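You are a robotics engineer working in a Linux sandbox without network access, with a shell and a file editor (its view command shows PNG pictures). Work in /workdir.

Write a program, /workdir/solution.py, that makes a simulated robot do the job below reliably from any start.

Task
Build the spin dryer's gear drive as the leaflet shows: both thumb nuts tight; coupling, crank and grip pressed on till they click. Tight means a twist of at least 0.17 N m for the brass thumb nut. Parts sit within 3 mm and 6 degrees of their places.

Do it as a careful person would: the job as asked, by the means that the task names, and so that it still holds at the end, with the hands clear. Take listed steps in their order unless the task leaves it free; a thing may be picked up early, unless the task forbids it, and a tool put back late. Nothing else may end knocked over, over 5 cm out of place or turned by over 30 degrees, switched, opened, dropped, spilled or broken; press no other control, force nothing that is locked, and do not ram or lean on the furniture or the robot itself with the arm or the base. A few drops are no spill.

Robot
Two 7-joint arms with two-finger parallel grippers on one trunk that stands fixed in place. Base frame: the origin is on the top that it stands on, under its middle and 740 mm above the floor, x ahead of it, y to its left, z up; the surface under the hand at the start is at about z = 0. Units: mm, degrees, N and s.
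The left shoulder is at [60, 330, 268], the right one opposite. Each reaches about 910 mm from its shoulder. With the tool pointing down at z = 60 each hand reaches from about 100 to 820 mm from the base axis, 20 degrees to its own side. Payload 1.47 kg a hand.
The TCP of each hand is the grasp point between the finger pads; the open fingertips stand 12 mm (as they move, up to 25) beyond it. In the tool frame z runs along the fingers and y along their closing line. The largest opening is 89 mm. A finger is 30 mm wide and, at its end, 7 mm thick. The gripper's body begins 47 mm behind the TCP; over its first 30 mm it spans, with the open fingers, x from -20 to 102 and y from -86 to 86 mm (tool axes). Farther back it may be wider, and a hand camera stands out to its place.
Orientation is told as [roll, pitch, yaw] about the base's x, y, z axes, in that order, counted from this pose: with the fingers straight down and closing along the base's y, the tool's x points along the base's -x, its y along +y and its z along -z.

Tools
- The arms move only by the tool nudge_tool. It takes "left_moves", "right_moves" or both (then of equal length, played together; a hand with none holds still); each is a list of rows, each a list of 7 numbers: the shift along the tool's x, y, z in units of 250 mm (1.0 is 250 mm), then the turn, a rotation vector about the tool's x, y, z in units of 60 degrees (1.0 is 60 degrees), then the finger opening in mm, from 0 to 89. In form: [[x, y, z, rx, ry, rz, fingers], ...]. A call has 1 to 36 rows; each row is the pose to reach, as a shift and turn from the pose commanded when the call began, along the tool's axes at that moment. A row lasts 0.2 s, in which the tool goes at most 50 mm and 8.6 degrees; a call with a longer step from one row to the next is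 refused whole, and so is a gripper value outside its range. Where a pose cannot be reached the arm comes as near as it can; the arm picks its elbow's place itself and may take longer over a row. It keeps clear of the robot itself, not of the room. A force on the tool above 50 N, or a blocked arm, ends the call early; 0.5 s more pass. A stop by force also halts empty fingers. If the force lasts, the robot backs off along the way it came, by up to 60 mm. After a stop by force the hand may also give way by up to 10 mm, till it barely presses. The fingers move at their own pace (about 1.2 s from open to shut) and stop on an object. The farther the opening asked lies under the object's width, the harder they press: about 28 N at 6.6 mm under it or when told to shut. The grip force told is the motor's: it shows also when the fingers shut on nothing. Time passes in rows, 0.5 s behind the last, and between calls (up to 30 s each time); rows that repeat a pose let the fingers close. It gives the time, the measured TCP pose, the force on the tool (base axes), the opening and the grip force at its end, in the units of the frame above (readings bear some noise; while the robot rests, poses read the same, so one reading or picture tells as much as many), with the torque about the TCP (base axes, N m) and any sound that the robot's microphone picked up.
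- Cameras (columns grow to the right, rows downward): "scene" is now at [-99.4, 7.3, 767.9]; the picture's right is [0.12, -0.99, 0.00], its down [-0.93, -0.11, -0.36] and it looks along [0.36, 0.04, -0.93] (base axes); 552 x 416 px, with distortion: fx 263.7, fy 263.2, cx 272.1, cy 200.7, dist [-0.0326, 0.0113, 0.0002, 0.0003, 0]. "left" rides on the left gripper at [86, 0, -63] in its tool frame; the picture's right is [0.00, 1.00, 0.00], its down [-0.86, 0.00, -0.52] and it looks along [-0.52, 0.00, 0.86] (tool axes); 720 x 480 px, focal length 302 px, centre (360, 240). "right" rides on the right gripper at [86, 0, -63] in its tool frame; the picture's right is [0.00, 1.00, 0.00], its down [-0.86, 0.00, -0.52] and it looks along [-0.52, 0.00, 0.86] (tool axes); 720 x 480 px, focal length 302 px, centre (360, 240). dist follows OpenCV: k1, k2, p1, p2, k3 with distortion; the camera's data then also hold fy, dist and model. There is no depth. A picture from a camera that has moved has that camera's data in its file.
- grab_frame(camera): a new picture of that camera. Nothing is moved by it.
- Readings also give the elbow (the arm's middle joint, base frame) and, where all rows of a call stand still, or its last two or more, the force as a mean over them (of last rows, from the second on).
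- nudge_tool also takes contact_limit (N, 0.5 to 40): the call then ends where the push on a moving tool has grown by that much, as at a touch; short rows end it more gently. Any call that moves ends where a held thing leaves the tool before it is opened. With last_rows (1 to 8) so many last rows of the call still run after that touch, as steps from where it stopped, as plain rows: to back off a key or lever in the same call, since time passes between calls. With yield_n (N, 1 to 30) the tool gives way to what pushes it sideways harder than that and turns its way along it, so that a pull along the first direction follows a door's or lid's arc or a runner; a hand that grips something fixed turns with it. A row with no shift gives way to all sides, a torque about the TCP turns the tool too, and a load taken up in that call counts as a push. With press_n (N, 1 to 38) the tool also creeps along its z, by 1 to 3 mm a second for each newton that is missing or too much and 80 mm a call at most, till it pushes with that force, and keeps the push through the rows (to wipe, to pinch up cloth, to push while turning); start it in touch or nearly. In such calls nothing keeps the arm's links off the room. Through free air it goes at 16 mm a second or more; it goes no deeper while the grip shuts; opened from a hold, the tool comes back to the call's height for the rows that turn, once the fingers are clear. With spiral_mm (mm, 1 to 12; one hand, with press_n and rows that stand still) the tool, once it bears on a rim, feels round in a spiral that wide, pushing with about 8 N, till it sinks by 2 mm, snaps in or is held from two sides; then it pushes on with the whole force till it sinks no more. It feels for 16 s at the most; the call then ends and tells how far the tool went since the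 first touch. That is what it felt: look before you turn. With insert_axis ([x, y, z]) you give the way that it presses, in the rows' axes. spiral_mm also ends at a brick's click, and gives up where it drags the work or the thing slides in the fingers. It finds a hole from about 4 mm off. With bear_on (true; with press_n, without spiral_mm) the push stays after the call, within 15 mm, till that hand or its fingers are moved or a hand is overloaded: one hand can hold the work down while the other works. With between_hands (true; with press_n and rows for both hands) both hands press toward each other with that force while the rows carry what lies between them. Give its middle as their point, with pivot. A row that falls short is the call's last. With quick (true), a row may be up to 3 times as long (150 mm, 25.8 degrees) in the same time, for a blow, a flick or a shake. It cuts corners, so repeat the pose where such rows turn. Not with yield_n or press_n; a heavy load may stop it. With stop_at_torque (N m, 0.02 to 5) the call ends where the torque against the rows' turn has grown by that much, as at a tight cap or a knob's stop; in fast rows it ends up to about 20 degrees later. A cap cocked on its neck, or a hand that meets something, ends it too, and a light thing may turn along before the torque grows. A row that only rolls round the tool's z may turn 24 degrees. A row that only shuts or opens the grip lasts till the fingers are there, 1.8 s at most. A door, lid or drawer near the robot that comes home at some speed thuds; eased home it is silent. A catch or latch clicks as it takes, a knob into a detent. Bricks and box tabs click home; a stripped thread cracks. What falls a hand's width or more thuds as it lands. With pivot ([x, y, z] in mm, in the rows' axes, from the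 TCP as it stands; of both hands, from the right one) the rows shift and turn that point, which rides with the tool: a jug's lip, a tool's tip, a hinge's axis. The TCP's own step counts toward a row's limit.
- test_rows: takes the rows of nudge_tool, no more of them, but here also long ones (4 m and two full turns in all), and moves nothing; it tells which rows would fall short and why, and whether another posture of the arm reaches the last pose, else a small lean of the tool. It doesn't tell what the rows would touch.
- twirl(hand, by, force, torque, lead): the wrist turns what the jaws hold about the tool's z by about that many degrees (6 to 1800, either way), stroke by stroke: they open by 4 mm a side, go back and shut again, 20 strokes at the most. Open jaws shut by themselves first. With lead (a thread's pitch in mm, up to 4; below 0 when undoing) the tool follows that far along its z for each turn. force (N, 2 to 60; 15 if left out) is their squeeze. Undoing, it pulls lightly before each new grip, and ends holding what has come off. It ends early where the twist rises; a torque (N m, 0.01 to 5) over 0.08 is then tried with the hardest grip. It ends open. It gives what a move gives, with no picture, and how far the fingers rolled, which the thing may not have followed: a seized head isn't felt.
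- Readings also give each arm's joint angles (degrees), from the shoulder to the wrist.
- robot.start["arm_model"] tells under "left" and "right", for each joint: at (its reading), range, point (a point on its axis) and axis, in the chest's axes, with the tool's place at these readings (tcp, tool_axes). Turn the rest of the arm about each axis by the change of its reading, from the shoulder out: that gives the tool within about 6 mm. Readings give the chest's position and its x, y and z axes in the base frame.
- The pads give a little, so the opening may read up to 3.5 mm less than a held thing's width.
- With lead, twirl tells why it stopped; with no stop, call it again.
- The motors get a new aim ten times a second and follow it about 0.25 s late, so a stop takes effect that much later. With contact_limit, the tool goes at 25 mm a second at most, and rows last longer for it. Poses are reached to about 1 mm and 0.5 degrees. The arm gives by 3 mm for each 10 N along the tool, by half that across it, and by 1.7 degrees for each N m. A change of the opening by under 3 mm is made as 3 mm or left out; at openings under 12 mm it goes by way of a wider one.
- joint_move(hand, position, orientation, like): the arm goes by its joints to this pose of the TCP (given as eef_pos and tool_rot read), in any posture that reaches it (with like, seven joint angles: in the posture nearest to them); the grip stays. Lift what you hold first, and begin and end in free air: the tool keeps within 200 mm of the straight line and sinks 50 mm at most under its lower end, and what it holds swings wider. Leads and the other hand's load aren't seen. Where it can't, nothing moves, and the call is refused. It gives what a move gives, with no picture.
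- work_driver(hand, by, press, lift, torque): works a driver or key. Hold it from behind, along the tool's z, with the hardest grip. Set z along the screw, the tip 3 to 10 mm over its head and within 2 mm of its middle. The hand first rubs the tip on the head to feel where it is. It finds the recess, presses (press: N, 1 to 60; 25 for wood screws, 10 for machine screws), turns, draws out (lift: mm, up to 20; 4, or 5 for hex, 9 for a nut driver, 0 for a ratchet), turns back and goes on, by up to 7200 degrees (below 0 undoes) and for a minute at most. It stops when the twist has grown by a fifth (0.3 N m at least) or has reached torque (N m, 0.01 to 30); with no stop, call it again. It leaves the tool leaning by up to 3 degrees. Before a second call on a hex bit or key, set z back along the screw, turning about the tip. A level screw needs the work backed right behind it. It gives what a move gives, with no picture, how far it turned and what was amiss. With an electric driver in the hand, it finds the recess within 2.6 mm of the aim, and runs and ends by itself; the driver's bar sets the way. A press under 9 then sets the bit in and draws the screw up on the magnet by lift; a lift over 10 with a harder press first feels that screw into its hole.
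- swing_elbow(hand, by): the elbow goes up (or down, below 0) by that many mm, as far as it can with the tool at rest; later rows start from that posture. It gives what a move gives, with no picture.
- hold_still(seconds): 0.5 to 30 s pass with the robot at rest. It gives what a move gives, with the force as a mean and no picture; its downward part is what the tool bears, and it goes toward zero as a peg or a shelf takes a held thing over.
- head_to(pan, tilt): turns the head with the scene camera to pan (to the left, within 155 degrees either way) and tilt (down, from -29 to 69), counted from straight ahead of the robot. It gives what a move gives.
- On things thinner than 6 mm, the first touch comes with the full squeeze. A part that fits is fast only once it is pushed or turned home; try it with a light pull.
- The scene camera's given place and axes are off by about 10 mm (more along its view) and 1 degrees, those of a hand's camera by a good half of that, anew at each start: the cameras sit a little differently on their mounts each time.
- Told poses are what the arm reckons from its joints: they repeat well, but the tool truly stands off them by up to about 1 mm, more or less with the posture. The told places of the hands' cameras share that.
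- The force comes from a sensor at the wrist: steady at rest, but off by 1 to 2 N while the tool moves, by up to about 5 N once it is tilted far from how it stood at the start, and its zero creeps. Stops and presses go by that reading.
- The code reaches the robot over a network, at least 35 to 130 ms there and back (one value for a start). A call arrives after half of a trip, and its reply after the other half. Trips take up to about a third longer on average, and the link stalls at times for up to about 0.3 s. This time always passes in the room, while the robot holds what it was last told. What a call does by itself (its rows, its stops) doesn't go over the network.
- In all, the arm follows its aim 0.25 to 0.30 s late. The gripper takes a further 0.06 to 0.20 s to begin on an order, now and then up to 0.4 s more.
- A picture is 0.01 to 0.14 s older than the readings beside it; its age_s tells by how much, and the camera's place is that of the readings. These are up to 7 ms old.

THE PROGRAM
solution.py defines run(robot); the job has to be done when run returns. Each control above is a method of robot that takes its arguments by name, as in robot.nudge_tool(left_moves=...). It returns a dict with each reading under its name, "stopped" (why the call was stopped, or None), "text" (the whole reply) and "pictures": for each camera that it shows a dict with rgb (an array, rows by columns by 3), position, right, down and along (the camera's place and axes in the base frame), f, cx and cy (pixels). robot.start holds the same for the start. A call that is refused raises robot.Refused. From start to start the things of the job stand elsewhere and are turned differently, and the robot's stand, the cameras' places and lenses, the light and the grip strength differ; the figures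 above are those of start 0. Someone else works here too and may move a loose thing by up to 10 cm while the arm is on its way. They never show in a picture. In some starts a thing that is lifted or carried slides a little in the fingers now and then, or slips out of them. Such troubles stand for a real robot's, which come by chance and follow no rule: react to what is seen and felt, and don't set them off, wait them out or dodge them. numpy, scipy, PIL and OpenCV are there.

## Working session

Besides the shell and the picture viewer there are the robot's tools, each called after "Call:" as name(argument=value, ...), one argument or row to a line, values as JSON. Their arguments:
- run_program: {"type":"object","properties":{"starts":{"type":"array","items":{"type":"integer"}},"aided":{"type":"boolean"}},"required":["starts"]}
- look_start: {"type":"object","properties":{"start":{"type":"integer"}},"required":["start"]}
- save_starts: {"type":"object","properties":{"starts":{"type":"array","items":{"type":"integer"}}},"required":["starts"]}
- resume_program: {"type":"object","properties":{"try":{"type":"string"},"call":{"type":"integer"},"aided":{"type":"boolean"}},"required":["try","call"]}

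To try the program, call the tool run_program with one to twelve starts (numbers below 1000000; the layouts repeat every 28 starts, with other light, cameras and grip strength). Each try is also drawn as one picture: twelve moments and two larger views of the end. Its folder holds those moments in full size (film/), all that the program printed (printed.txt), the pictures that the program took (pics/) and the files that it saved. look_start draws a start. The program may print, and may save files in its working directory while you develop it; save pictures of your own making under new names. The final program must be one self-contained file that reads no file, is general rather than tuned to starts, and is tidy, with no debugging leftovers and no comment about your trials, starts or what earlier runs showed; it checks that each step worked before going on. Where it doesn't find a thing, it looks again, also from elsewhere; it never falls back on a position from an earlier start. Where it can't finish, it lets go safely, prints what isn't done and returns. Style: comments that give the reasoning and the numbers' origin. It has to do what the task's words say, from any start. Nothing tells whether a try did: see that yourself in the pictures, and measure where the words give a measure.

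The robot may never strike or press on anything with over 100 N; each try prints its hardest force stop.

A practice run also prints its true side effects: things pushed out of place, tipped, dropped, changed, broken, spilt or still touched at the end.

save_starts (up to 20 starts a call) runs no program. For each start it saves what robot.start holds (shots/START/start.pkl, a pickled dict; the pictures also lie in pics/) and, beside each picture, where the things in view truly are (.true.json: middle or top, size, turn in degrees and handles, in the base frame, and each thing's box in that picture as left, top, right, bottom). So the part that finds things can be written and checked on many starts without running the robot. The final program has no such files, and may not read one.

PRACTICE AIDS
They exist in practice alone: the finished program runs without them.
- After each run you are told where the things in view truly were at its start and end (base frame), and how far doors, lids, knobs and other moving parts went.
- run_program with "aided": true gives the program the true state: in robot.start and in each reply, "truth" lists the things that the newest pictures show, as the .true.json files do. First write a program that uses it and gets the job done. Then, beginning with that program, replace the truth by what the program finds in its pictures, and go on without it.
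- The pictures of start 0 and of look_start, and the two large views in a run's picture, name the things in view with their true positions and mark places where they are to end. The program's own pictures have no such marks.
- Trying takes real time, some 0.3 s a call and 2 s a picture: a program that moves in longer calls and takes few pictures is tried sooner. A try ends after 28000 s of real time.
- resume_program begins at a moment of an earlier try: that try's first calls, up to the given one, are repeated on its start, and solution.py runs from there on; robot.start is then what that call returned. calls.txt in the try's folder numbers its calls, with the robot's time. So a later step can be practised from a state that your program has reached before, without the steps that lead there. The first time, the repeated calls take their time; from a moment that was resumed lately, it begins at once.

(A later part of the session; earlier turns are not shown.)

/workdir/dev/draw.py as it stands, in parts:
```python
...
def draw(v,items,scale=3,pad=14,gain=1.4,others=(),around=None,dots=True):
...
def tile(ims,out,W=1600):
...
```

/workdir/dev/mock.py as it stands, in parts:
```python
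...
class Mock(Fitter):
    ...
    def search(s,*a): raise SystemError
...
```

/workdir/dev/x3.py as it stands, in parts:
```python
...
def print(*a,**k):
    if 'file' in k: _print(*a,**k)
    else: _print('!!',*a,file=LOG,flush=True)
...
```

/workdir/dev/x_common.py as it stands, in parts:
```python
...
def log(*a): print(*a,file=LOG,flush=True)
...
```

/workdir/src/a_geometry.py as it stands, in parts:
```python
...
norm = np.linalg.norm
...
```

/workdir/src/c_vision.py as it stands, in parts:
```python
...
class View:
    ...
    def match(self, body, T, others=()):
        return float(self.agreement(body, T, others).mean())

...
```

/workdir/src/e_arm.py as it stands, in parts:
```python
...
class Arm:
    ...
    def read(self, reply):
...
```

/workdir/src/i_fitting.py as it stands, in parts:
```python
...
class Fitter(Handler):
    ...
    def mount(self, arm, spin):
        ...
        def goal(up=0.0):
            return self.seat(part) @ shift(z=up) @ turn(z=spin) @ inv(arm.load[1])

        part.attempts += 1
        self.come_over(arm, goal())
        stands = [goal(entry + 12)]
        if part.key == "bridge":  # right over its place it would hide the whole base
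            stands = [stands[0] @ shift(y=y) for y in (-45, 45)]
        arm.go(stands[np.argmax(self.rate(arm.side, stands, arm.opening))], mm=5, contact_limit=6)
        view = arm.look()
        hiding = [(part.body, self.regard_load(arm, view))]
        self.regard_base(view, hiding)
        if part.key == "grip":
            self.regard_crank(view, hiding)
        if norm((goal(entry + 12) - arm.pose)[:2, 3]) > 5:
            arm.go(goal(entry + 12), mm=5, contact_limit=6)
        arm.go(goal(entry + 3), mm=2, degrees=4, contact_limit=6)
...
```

Call:
run_program(
  starts=[22,23,25,26,27,20],
  aided=true,
)

```text
start 22: the program ran to its end; ended at 1567 s after 736 calls; force stops 0; side effects: none; picture: runs/034_start22/film.png
truly, at the start (base frame, mm): red pinion middle [111.0, -60.0, 28.0], turned 79.0 degrees; white double gear middle [-44.0, 177.0, 16.0], turned -83.0 degrees; black spacer middle [264.0, -152.0, 7.0], turned -60.0 degrees; yellow crank gear middle [124.0, 128.0, 31.0], turned 33.0 degrees; silver bridge plate middle [394.0, -169.0, 18.0], turned -76.0 degrees; brass thumb nut middle [297.0, 98.0, 7.0], turned -108.0 degrees; brass thumb nut middle [321.0, -360.0, 7.0], turned 63.0 degrees; green coupling middle [227.0, -229.0, 8.0], turned -9.0 degrees; grey crank middle [178.0, -164.0, 11.0], turned 7.0 degrees; black crank grip middle [350.0, -1.0, 11.0], turned -121.0 degrees; gear drive leaflet middle [544.0, 90.0, 133.0], turned -38.0 degrees; yellow spares bin middle [642.0, -421.0, 35.0], turned -56.0 degrees; bridge rest middle [395.0, -171.0, 7.0], turned -76.0 degrees; yellow spares bin middle [800.0, -267.0, 35.0], turned -50.0 degrees
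truly, at the end (base frame, mm): red pinion middle [262.0, -46.0, 40.0], turned -64.0 degrees; white double gear middle [242.0, -19.0, 28.0], turned -4.0 degrees; yellow crank gear middle [218.0, 10.0, 54.0], turned -115.0 degrees; silver bridge plate middle [237.0, -14.0, 48.0], turned -51.0 degrees; brass thumb nut middle [182.0, 54.0, 58.0], turned 45.0 degrees; brass thumb nut middle [293.0, -83.0, 58.0], turned 7.0 degrees; green coupling middle [262.0, -46.0, 67.0], turned 179.0 degrees; grey crank middle [198.0, 34.0, 92.0], turned -52.0 degrees; black crank grip middle [178.0, 60.0, 103.0], turned -22.0 degrees; gear drive leaflet middle [544.0, 90.0, 133.0], turned -38.0 degrees; bridge rest middle [418.0, -123.0, 7.0], turned -115.0 degrees
done: 10 troubles 23 cpu 232

start 23: the program ran to its end; ended at 1304 s after 622 calls; force stops 0; side effects: none; picture: runs/034_start23/film.png
truly, at the start (base frame, mm): red pinion middle [141.0, 178.0, 28.0], turned 46.0 degrees; white double gear middle [327.0, 355.0, 16.0], turned 157.0 degrees; black spacer middle [369.0, 127.0, 7.0], turned 14.0 degrees; yellow crank gear middle [528.0, 215.0, 31.0], turned 169.0 degrees; silver bridge plate middle [262.0, -210.0, 18.0], turned -76.0 degrees; brass thumb nut middle [360.0, 64.0, 7.0], turned -121.0 degrees; brass thumb nut middle [211.0, -50.0, 7.0], turned 74.0 degrees; green coupling middle [149.0, 101.0, 8.0], turned 53.0 degrees; grey crank middle [103.0, 27.0, 11.0], turned -76.0 degrees; black crank grip middle [183.0, -141.0, 11.0], turned -113.0 degrees; gear drive leaflet middle [538.0, -73.0, 133.0], turned -98.0 degrees; bridge rest middle [262.0, -213.0, 7.0], turned -76.0 degrees
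truly, at the end (base frame, mm): red pinion middle [259.0, 47.0, 40.0], turned 16.0 degrees; white double gear middle [267.0, 79.0, 28.0], turned 124.0 degrees; yellow crank gear middle [275.0, 116.0, 54.0], turned -40.0 degrees; silver bridge plate middle [269.0, 86.0, 48.0], turned -104.0 degrees; brass thumb nut middle [289.0, 171.0, 58.0], turned 22.0 degrees; brass thumb nut middle [248.0, 0.0, 58.0], turned 40.0 degrees; green coupling middle [259.0, 47.0, 67.0], turned 55.0 degrees; grey crank middle [283.0, 146.0, 92.0], turned -105.0 degrees; black crank grip middle [291.0, 177.0, 103.0], turned 62.0 degrees; yellow spares bin middle [447.0, 619.0, 35.0], turned -100.0 degrees; gear drive leaflet middle [538.0, -73.0, 133.0], turned -98.0 degrees; yellow spares bin middle [659.0, 558.0, 35.0], turned -105.0 degrees; bridge rest middle [262.0, -213.0, 7.0], turned -76.0 degrees
done: 10 troubles 18 cpu 204

start 25: the program ran to its end; ended at 560 s after 279 calls; force stops 0; side effects: none; picture: runs/034_start25/film.png
truly, at the start (base frame, mm): red pinion middle [136.0, 165.0, 28.0], turned 12.0 degrees; white double gear middle [221.0, 316.0, 16.0], turned -175.0 degrees; black spacer middle [147.0, 17.0, 7.0], turned 30.0 degrees; yellow crank gear middle [394.0, 305.0, 31.0], turned -154.0 degrees; silver bridge plate middle [290.0, -165.0, 18.0], turned -94.0 degrees; brass thumb nut middle [324.0, 57.0, 7.0], turned -170.0 degrees; brass thumb nut middle [211.0, 233.0, 7.0], turned 39.0 degrees; green coupling middle [381.0, -236.0, 8.0], turned 57.0 degrees; grey crank middle [195.0, -318.0, 11.0], turned 98.0 degrees; black crank grip middle [207.0, -103.0, 11.0], turned 116.0 degrees; gear drive leaflet middle [547.0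, 146.0, 133.0], turned -93.0 degrees; bridge rest middle [290.0, -168.0, 7.0], turned -94.0 degrees
truly, at the end (base frame, mm): red pinion middle [227.0, 35.0, 40.0], turned -64.0 degrees; white double gear middle [229.0, 68.0, 28.0], turned 131.0 degrees; black spacer middle [231.0, 105.0, 17.0], turned 67.0 degrees; yellow crank gear middle [231.0, 105.0, 54.0], turned -88.0 degrees; silver bridge plate middle [229.0, 75.0, 49.0], turned -94.0 degrees; brass thumb nut middle [324.0, 57.0, 7.0], turned -170.0 degrees; brass thumb nut middle [137.0, 134.0, 7.0], turned -136.0 degrees; green coupling middle [381.0, -236.0, 8.0], turned 57.0 degrees; grey crank middle [195.0, -318.0, 11.0], turned 98.0 degrees; black crank grip middle [207.0, -103.0, 11.0], turned 116.0 degrees; bridge rest middle [289.0, -169.0, 7.0], turned -93.0 degrees; gear drive leaflet middle [547.0, 146.0, 133.0], turned -93.0 degrees
done: 5 troubles 16 cpu 105

start 26: the program ran to its end; ended at 1180 s after 458 calls; force stops 0; side effects: none; picture: runs/034_start26/film.png
truly, at the start (base frame, mm): red pinion middle [103.0, -165.0, 28.0], turned -77.0 degrees; white double gear middle [329.0, -14.0, 16.0], turned -58.0 degrees; black spacer middle [541.0, -255.0, 7.0], turned 76.0 degrees; yellow crank gear middle [225.0, -171.0, 31.0], turned -156.0 degrees; silver bridge plate middle [330.0, -443.0, 18.0], turned -78.0 degrees; brass thumb nut middle [460.0, -371.0, 7.0], turned 49.0 degrees; brass thumb nut middle [454.0, -439.0, 7.0], turned 89.0 degrees; green coupling middle [531.0, -510.0, 8.0], turned -114.0 degrees; black crank grip middle [253.0, -361.0, 11.0], turned 120.0 degrees; bridge rest middle [330.0, -445.0, 7.0], turned -78.0 degrees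; gear drive leaflet middle [671.0, -143.0, 133.0], turned -83.0 degrees
truly, at the end (base frame, mm): red pinion middle [370.0, -288.0, 40.0], turned -85.0 degrees; white double gear middle [366.0, -255.0, 28.0], turned -36.0 degrees; yellow crank gear middle [361.0, -218.0, 54.0], turned 20.0 degrees; silver bridge plate middle [365.0, -249.0, 49.0], turned -82.0 degrees; brass thumb nut middle [460.0, -371.0, 7.0], turned 49.0 degrees; brass thumb nut middle [353.0, -160.0, 59.0], turned -125.0 degrees; green coupling middle [531.0, -510.0, 8.0], turned -114.0 degrees; black crank grip middle [253.0, -361.0, 11.0], turned 120.0 degrees; bridge rest middle [330.0, -445.0, 7.0], turned -78.0 degrees; gear drive leaflet middle [671.0, -143.0, 133.0], turned -83.0 degrees; yellow spares bin middle [497.0, -806.0, 35.0], turned -88.0 degrees
done: 5 troubles 19 cpu 125

start 27: the program ran to its end; ended at 1479 s after 698 calls; force stops 0; side effects: none; picture: runs/034_start27/film.png
truly, at the start (base frame, mm): red pinion middle [209.0, -347.0, 28.0], turned 143.0 degrees; white double gear middle [559.0, -95.0, 16.0], turned -93.0 degrees; black spacer middle [354.0, -95.0, 7.0], turned 132.0 degrees; yellow crank gear middle [396.0, -393.0, 31.0], turned 65.0 degrees; silver bridge plate middle [334.0, -648.0, 18.0], turned -101.0 degrees; brass thumb nut middle [187.0, -602.0, 7.0], turned -114.0 degrees; brass thumb nut middle [368.0, -196.0, 7.0], turned 179.0 degrees; green coupling middle [353.0, -501.0, 8.0], turned 36.0 degrees; grey crank middle [272.0, -505.0, 11.0], turned 119.0 degrees; black crank grip middle [94.0, -734.0, 11.0], turned -81.0 degrees; yellow spares bin middle [417.0, 198.0, 35.0], turned -94.0 degrees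; yellow spares bin middle [634.0, 162.0, 35.0], turned -99.0 degrees; bridge rest middle [333.0, -650.0, 7.0], turned -101.0 degrees; yellow spares bin middle [291.0, -925.0, 35.0], turned -102.0 degrees; gear drive leaflet middle [588.0, -391.0, 133.0], turned -94.0 degrees
truly, at the end (base frame, mm): white double gear middle [299.0, -358.0, 28.0], turned 53.0 degrees; black spacer middle [304.0, -322.0, 17.0], turned 152.0 degrees; yellow crank gear middle [304.0, -321.0, 54.0], turned -38.0 degrees; silver bridge plate middle [300.0, -351.0, 48.0], turned -97.0 degrees; brass thumb nut middle [289.0, -439.0, 58.0], turned 17.0 degrees; brass thumb nut middle [311.0, -264.0, 58.0], turned 37.0 degrees; green coupling middle [295.0, -392.0, 67.0], turned -78.0 degrees; grey crank middle [308.0, -289.0, 92.0], turned -98.0 degrees; black crank grip middle [312.0, -257.0, 103.0], turned 49.0 degrees; gear drive leaflet middle [588.0, -391.0, 133.0], turned -94.0 degrees; yellow spares bin middle [417.0, 198.0, 35.0], turned -94.0 degrees; bridge rest middle [333.0, -651.0, 7.0], turned -101.0 degrees
done: 10 troubles 31 cpu 208

start 20: the program ran to its end; ended at 1567 s after 760 calls; force stops 0; side effects: none; picture: runs/034_start20/film.png
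truly, at the start (base frame, mm): red pinion middle [381.0, 110.0, 28.0], turned 69.0 degrees; white double gear middle [175.0, 162.0, 16.0], turned 33.0 degrees; black spacer middle [165.0, 84.0, 7.0], turned -3.0 degrees; yellow crank gear middle [114.0, 1.0, 31.0], turned -158.0 degrees; silver bridge plate middle [221.0, -305.0, 18.0], turned -96.0 degrees; brass thumb nut middle [58.0, -239.0, 7.0], turned 124.0 degrees; brass thumb nut middle [67.0, 126.0, 7.0], turned -170.0 degrees; green coupling middle [346.0, 39.0, 8.0], turned 81.0 degrees; grey crank middle [145.0, -203.0, 11.0], turned -3.0 degrees; black crank grip middle [-58.0, -84.0, 11.0], turned -31.0 degrees; gear drive leaflet middle [514.0, -47.0, 133.0], turned -94.0 degrees; bridge rest middle [220.0, -307.0, 7.0], turned -96.0 degrees; yellow spares bin middle [414.0, -612.0, 35.0], turned -98.0 degrees
truly, at the end (base frame, mm): red pinion middle [213.0, -66.0, 40.0], turned 52.0 degrees; white double gear middle [219.0, -32.0, 28.0], turned -124.0 degrees; black spacer middle [224.0, 4.0, 17.0], turned 164.0 degrees; yellow crank gear middle [224.0, 4.0, 54.0], turned -38.0 degrees; silver bridge plate middle [220.0, -26.0, 48.0], turned -98.0 degrees; brass thumb nut middle [206.0, -113.0, 58.0], turned -107.0 degrees; brass thumb nut middle [233.0, 61.0, 59.0], turned -139.0 degrees; green coupling middle [213.0, -66.0, 68.0], turned -142.0 degrees; grey crank middle [228.0, 35.0, 93.0], turned -98.0 degrees; black crank grip middle [232.0, 67.0, 104.0], turned -2.0 degrees; gear drive leaflet middle [514.0, -47.0, 133.0], turned -94.0 degrees; bridge rest middle [221.0, -308.0, 7.0], turned -96.0 degrees
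done: 10 troubles 15 cpu 221
```

```bash
cd /workdir && cat > dev/tr.sh <<'E'
#!/bin/bash
# compact list of a try's troubles
for f in "$@"; do echo -n "== ${f##*/}: "; grep -n "^!!\|^FUMBLE\|^DRAG" $f/log.txt | grep -v "^[0-9]*:!! the held thing" | sed -E 's/!! (the )?//; s/FUMBLE ([a-z]*) ([a-z]*).*/\n F-\1-\2/; s/(red|double gear|black|crank gear|silver|plate|brass thumb|green|grey) //g; s/ out of the fingers//; s/is not where it was/gone/; s/lies otherwise than it seemed/otherwise/; s/; the commanded.*//; s/did not get there: stopped[^:]*:/stop/' | cut -c1-70 | tr '\n' ';' | sed 's/; F-/ F-/g'; echo; done
E
chmod +x dev/tr.sh; dev/tr.sh runs/034*
```

```text
== 034_start20: 109: F-pinion-mid;113:pinion slipped;129:DRAG pinion;231: F-white-rise;235:white slipped;299: F-spacer-mid;303:spacer slipped;361: F-yellow-over;365:yellow slipped;468: F-nut-mid;472:nut slipped;557:DRAG nut;602: F-nut-entry;607:nut slipped;715: F-coupling-mid;719:coupling slipped;911:crank grip otherwise;
== 034_start22: 49: F-pinion-over;53:pinion slipped;176: F-white-rise;180:white slipped;263: F-spacer-rise;267:spacer slipped;320: F-yellow-rise;324:yellow slipped;382: F-bridge-mid;386:bridge slipped;402:DRAG bridge;407:bridge gone;431:bridge otherwise;515: F-nut-rise;519:nut slipped;647: F-nut-mid;651:nut slipped;752: F-coupling-over;756:coupling slipped;807: F-crank-mid;811:crank slipped;876:crank grip gone;899: F-grip-mid;903:crank grip slipped;
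== 034_start23: 47: F-pinion-mid;51:pinion slipped;123: F-white-rise;127:white slipped;218: F-yellow-entry;229:left hand stop the force on the tool changed by as much as was ask;231:yellow slipped;266: F-bridge-over;270:bridge slipped;301: F-nut-over;305:nut slipped;414: F-nut-entry;419:nut slipped;471:nut otherwise;636:DRAG crank;676: F-crank-rise;680:crank slipped;769: F-grip-rise;773:crank grip slipped;
== 034_start25: 43: F-pinion-over;47:pinion slipped;80: F-white-mid;84:white slipped;150: F-spacer-over;154:spacer slipped;246: F-bridge-mid;250:bridge slipped;307: F-nut-rise;311:nut slipped;334:fingers missed the nut;347:fingers missed the nut;360:fingers missed the nut;373:fingers missed the nut;386:fingers missed the nut;399:fingers missed the nut;
== 034_start26: 45: F-pinion-entry;57:left hand stop the force on the tool changed by as much as was aske;120: F-white-mid;124:white slipped;160:white gone;240: F-spacer-rise;244:spacer slipped;323: F-yellow-over;327:yellow slipped;354: F-bridge-over;358:bridge slipped;389: F-nut-over;393:nut slipped;442:nut does not get tight;475:nut does not get tight;512:nut does not get tight;545:nut does not get tight;582:nut does not get tight;619:nut does not get tight;
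== 034_start27: 44: F-pinion-mid;48:pinion slipped;95:left arm finds no free way;99:right arm stop the held thing left the tool;100:pinion slipped;218: F-white-over;222:white slipped;304: F-yellow-mid;308:yellow slipped;332:right arm stop the held thing left the tool;333:yellow slipped;420: F-nut-entry;425:nut slipped;438:nut sits too high;447:nut otherwise;458:nut otherwise;469:nut otherwise;480:nut otherwise;491:nut otherwise;502:nut gone;573: F-nut-mid;577:nut slipped;588:row 1 steps farther than a row can; nothing moved;686: F-coupling-mid;690:coupling slipped;747:crank slipped;779: F-crank-mid;783:crank slipped;877: F-grip-mid;881:crank grip slipped;895:crank grip otherwise;
```

```bash
cd /workdir && sed -n 312,348p runs/034_start25/log.txt | grep -v "joint\|grab" | sed 's/contact_limit/cl/; s/nudge //' | cut -c1-170 | head -16; echo; sed -n 389,444p runs/034_start26/log.txt | grep -v "joint\|grab" | sed 's/contact_limit/cl/; s/nudge //' | cut -c1-200 | (head -12; tail -6); echo; sed -n 426,460p runs/034_start27/log.txt | grep -v "^#" | cut -c1-170;  sed -n 583,588p runs/034_start27/log.txt | cut -c1-250
```

```text
CIRCLE [211. 232. 108.]
  FREE nut 0.43 [106.  120.1  13.6] y80.7 t177.3 on base [ -36.8 -125.2   13.6] y174.3 t177.3 TRUTH d[ 0.7  0.2 -1.9] y-128.0 t173 z[1.0, 17.0] 3s
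TAKE nut right [ -0.   -7.6 -16.5] lean 149 rate 24.4 cpu 93
#224 r1[0 0 0 0 0 0 40.8] | t460 167.8 207.4 170.2 / 0 -0.2 30.1 F -0.4 0.3 -0.8 Tz -0.01 w 40.3 0.0   
  seen nut [104.8 120.6  13.6] y80.4 t177.3 d [-1.3  0.5] m0.73 TRUTH d[-0.5  0.7 -1.9] y-128.0 t173 z[1.0, 17.0]
#229 r18[21 0 77.1 0.1 0.2 -0.1 40.8] cl=8 | t471 98 121.9 30.2 / 0.1 -27.7 -9.5 F -0.4 0.4 -0.6 Tz -0.02 w 40.3 0.0   
  seen nut [102.3 121.5  13.6] y80.3 t177.3 d [-2.5  0.9] m0.42 TRUTH d[-3.   1.6 -1.9] y-128.0 t173 z[1.0, 17.0]
#231 r3[2.1 0.3 -1.3 -0.1 -0.3 -0.1 40.8] cl=8 | t472 95.5 122.6 30.3 / 0.3 -28.2 -9.1 F 0 0.5 -0.8 Tz -0.04 w 40.3 0.1   
#232 r1[0 0 0 0 0 0 0] | t474 94.2 124.6 34.4 / 0.6 -28.2 -9.2 F -1.5 0.2 6.6 Tz -0.03 w 0.0 22.7   
!! the fingers missed the brass thumb nut
#233 r1[0 0 0 0 0 0 8] | t476 94.2 124.4 34.8 / 0.6 -28.2 -9.2 F -0.5 0.4 0.1 Tz -0.05 w 8.0 0.1   
#234 r7[-17.9 0.3 -71.3 0 0 0 8] | t478 77.8 125.3 102.1 / 0.1 -28.3 -9 F 0.1 0.3 -1 Tz -0.02 w 8.0 0.1   
TAKE nut right [ -0.   -7.6 -16.5] lean 149 rate 24.0 cpu 96
#235 r1[0 0 0 0 0 0 40.8] | t482 77.9 125.2 101.9 / 0.1 -28.3 -9 F -0.1 0.5 -1 Tz -0.03 w 40.6 0.1   
  seen nut [110.4 123.6  13.6] y80.1 t177.3 d [8.1 2.1] m0.72 TRUTH d[-2.9 -0.3  0.1] y-131.0 t180 z[0.0, 13.0]
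#238 r19[13 2.8 80.8 0 0.3 0.2 40.8] cl=8 | t487 103.3 124.6 30.7 / 0.4 -27.7 -10.2 F -0.1 0.4 -0.9 Tz -0.01 w 40.6 0.0   

FUMBLE nut over [ 353. -160.  160.]
#270 r1[0 0 0 0 0 0 32.8] | t556 353.2 -160.6 160.2 / 0.5 0.2 111.9 F 0.1 0 0.2 Tz 0.02 w 32.8 0.0   
#271 r1[0 0 0 0 0 0 0] | t557 353.6 -160.7 161.1 / 0.5 0.2 111.9 F -0.2 -0.2 0 Tz 0.01 w 0.0 22.5   
!! the held thing left the tool
!! the brass thumb nut slipped out of the fingers
CIRCLE [ 354. -161.  161.]
  FREE nut 0.65 [ 353.6 -161.2   51.4] y-84.0 t0.0 on base [-87.9   0.5  51.4] y-1.2 t0.0 TRUTH d[-0.4 -0.2 -1.1] y74.0 t0 z[52.0, 65.0] 3s
  base [ 364.3 -248.5   -0.1] y-82.7 t0.0 m0.49 pinion:-1(0.79) white:-15(0.16) yellow:-17(0.52)
  INSPECT nut [ 0.1  0.  -0.3] y-1.5 t0.0 m0.74 TRUTH d[-0.9 -0.4 -0.9] y74.0 t0 z[52.0, 65.0]
SCREW
#281 l1[0 0 0 0 0 0 33.8] | t576 309.6 -186.1 169.8 / 0.1 0.1 29.9 F -0.1 0.4 0 Tz 0.0 w 33.9 0.2   
  base [ 364.4 -248.    -0.1] y-82.6 t0.0 m0.45 pinion:-1(0.55) white:-15(0.11) yellow:-20(0.51)

CIRCLE [ 310. -264.  161.]
  FREE nut 0.70 [ 311.  -264.5   48.3] y163.3 t0.8 on base [-87.2   0.2  48.2] y-99.7 t0.8 TRUTH d[-0.1 -0.6 -9.2] y40.0 t0 z[58.0, 71.0] 3s
  base [ 299.2 -351.2   -0. ] y-96.9 t0.0 m0.55 pinion:10(0.79) white:1(0.11) yellow:10(0.87)
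  INSPECT nut [ 0.1 -0.1 13.3] y-99.7 t0.0 m0.82 TRUTH d[-1.2  0.   7.8] y40.0 t0 z[58.0, 71.0]
!! the brass thumb nut sits too high
TAKE nut right [ 0.   0.  28.4] lean 0 rate 16.4 cpu 125
  seen nut [ 314.6 -265.5   65.3] y163.1 t0.0 d [ 4.9 -1.6] m0.46 TRUTH d[ 3.6 -1.5  7.8] y40.0 t0 z[58.0, 71.0]
  seen nut [ 313.1 -265.3   78.3] y-16.7 t180.0 d [-1.5  0.2] m0.40 TRUTH d[ 2.1 -1.3  7.8] y40.0 t0 z[58.0, 71.0]
!! the brass thumb nut lies otherwise than it seemed
TAKE nut right [  8.4 -14.5  -3.1] lean 138 rate 19.7 cpu 129
  seen nut [ 314.4 -260.8   78.3] y-16.5 t180.0 d [1.3 4.5] m0.49 TRUTH d[3.4 3.2 7.8] y40.0 t0 z[58.0, 71.0]
  seen nut [ 314.2 -260.9   65.3] y163.4 t0.0 d [-0.2 -0.1] m0.26 TRUTH d[3.2 3.1 7.8] y40.0 t0 z[58.0, 71.0]
!! the brass thumb nut lies otherwise than it seemed
TAKE nut right [ 0.   0.  28.4] lean 0 rate 17.1 cpu 131
#399 joint hand=left | t844 15.2 -97.4 419.4 / 0.1 0 -5.9 F 0.2 -0.1 1 Tz -0.03 w 50.2 0.0 q 86 -7 9 93 1 94 -91  
#400 joint_move hand=left [15.052760794909004, -97.6444150083576, 420.00000000000006] [0.0, 0.0, 114.0] REFUSED it found no way there; nothing moved
#401 nudge l18[-0.1 -0.1 -0.3 0 0 -45 50] | t848 15.2 -97.8 419.8 / 0.2 -0.1 39 F 0.2 -0.2 1 Tz -0.01 w 50.2 0.1   
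#402 nudge l18[-0.1 0.2 -0.1 0.1 0.1 -45 50] | t850 15.4 -97.5 420.1 / -0.1 0.2 60.6 F 0.1 -0.1 0.9 Tz -0.01 w 50.2 0.1   left hand out of reach, approached as far as the arm can: row 10 (row 10: the arm would meet the other arm; short by 0.0 mm and 
#403 nudge_tool l12[0.3 0.2 0.1 0 -0.2 -53.4 50] None None REFUSED row 1 steps farther than a row can; nothing moved
!! row 1 steps farther than a row can; nothing moved
```

```bash
cd /workdir && ls runs/034_start27 | grep "nut.*png" | head -12 | tr '\n' ' '; python - <<'E'
import glob,numpy as np
from PIL import Image
exec(open('/workdir/dev/draw.py').read())
a=sorted(glob.glob('/workdir/runs/034_start27/*nut_free.png'))[0]; b=sorted(glob.glob('/workdir/runs/034_start27/*nut_after.png'))[0]
tile([np.array(Image.open(p).convert('RGB')) for p in (a,b)],'/workdir/dev/v.png')
E
cat > dev/g12.py <<'E'
import glob,re,numpy as np,collections
R=collections.defaultdict(list)
for f in glob.glob('/workdir/runs/03[14]*/log.txt')+glob.glob('/workdir/runs/028*/log.txt'):
    k=0
    for l in open(f):
        if l.startswith(('TAKE','DRAG')): k=0; prev=None; lean=int((re.search(r'lean (\d+)',l) or [0,0])[1])
        m=re.match(r'  seen (\w+) \[.* t([\d.]+) d \[.*\] m([\d.]+) TRUTH d\[(.*?)\]',l)
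        if m:
            e=np.linalg.norm(np.array(m[4].split(),float)[:2]); k+=1
            if k==2 and prev: R[m[1],'up' if float(m[2])<10 else 'ly'].append((*prev,float(m[3]),e))
            prev=float(m[3]),e
for k,v in sorted(R.items()):
    v=np.array(v); print(k,len(v),'m %.2f %.2f'%(v[:,0].mean(),v[:,2].mean()),'err mean %.1f %.1f max %.1f %.1f'%(v[:,1].mean(),v[:,3].mean(),v[:,1].max(),v[:,3].max()))
E
python dev/g12.py
```

```text
278_nut_seen.png 280_nut_seen.png 284_nut_shut.png 298_nut_after.png 298_nut_free.png 301_nut_seen.png 303_nut_seen.png 308_nut_seen.png 310_nut_seen.png 315_nut_seen.png 317_nut_seen.png 322_nut_seen.png ('bridge', 'up') 27 m 0.82 0.75 err mean 3.6 3.7 max 38.7 39.0
('coupling', 'up') 22 m 0.67 0.50 err mean 0.8 0.7 max 1.9 1.5
('crank', 'ly') 18 m 0.59 0.55 err mean 2.7 2.8 max 11.2 11.7
('crank', 'up') 23 m 0.63 0.55 err mean 1.5 1.5 max 2.9 2.9
('grip', 'ly') 25 m 0.74 0.63 err mean 0.9 0.9 max 2.3 2.0
('grip', 'up') 15 m 0.88 0.81 err mean 0.8 0.6 max 1.2 2.1
('nut', 'ly') 14 m 0.62 0.43 err mean 2.7 3.5 max 3.9 6.1
('nut', 'up') 64 m 0.80 0.65 err mean 1.0 1.0 max 4.7 4.5
('pinion', 'ly') 10 m 0.56 0.45 err mean 1.6 1.6 max 3.9 4.7
('pinion', 'up') 34 m 0.64 0.54 err mean 1.1 1.0 max 5.4 2.8
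('spacer', 'ly') 18 m 0.66 0.60 err mean 0.6 0.9 max 1.8 4.1
('spacer', 'up') 29 m 0.72 0.57 err mean 0.8 0.8 max 2.4 2.5
('white', 'up') 36 m 0.73 0.63 err mean 0.8 0.8 max 2.0 1.8
('yellow', 'up') 28 m 0.71 0.64 err mean 9.1 9.0 max 233.1 233.5
```

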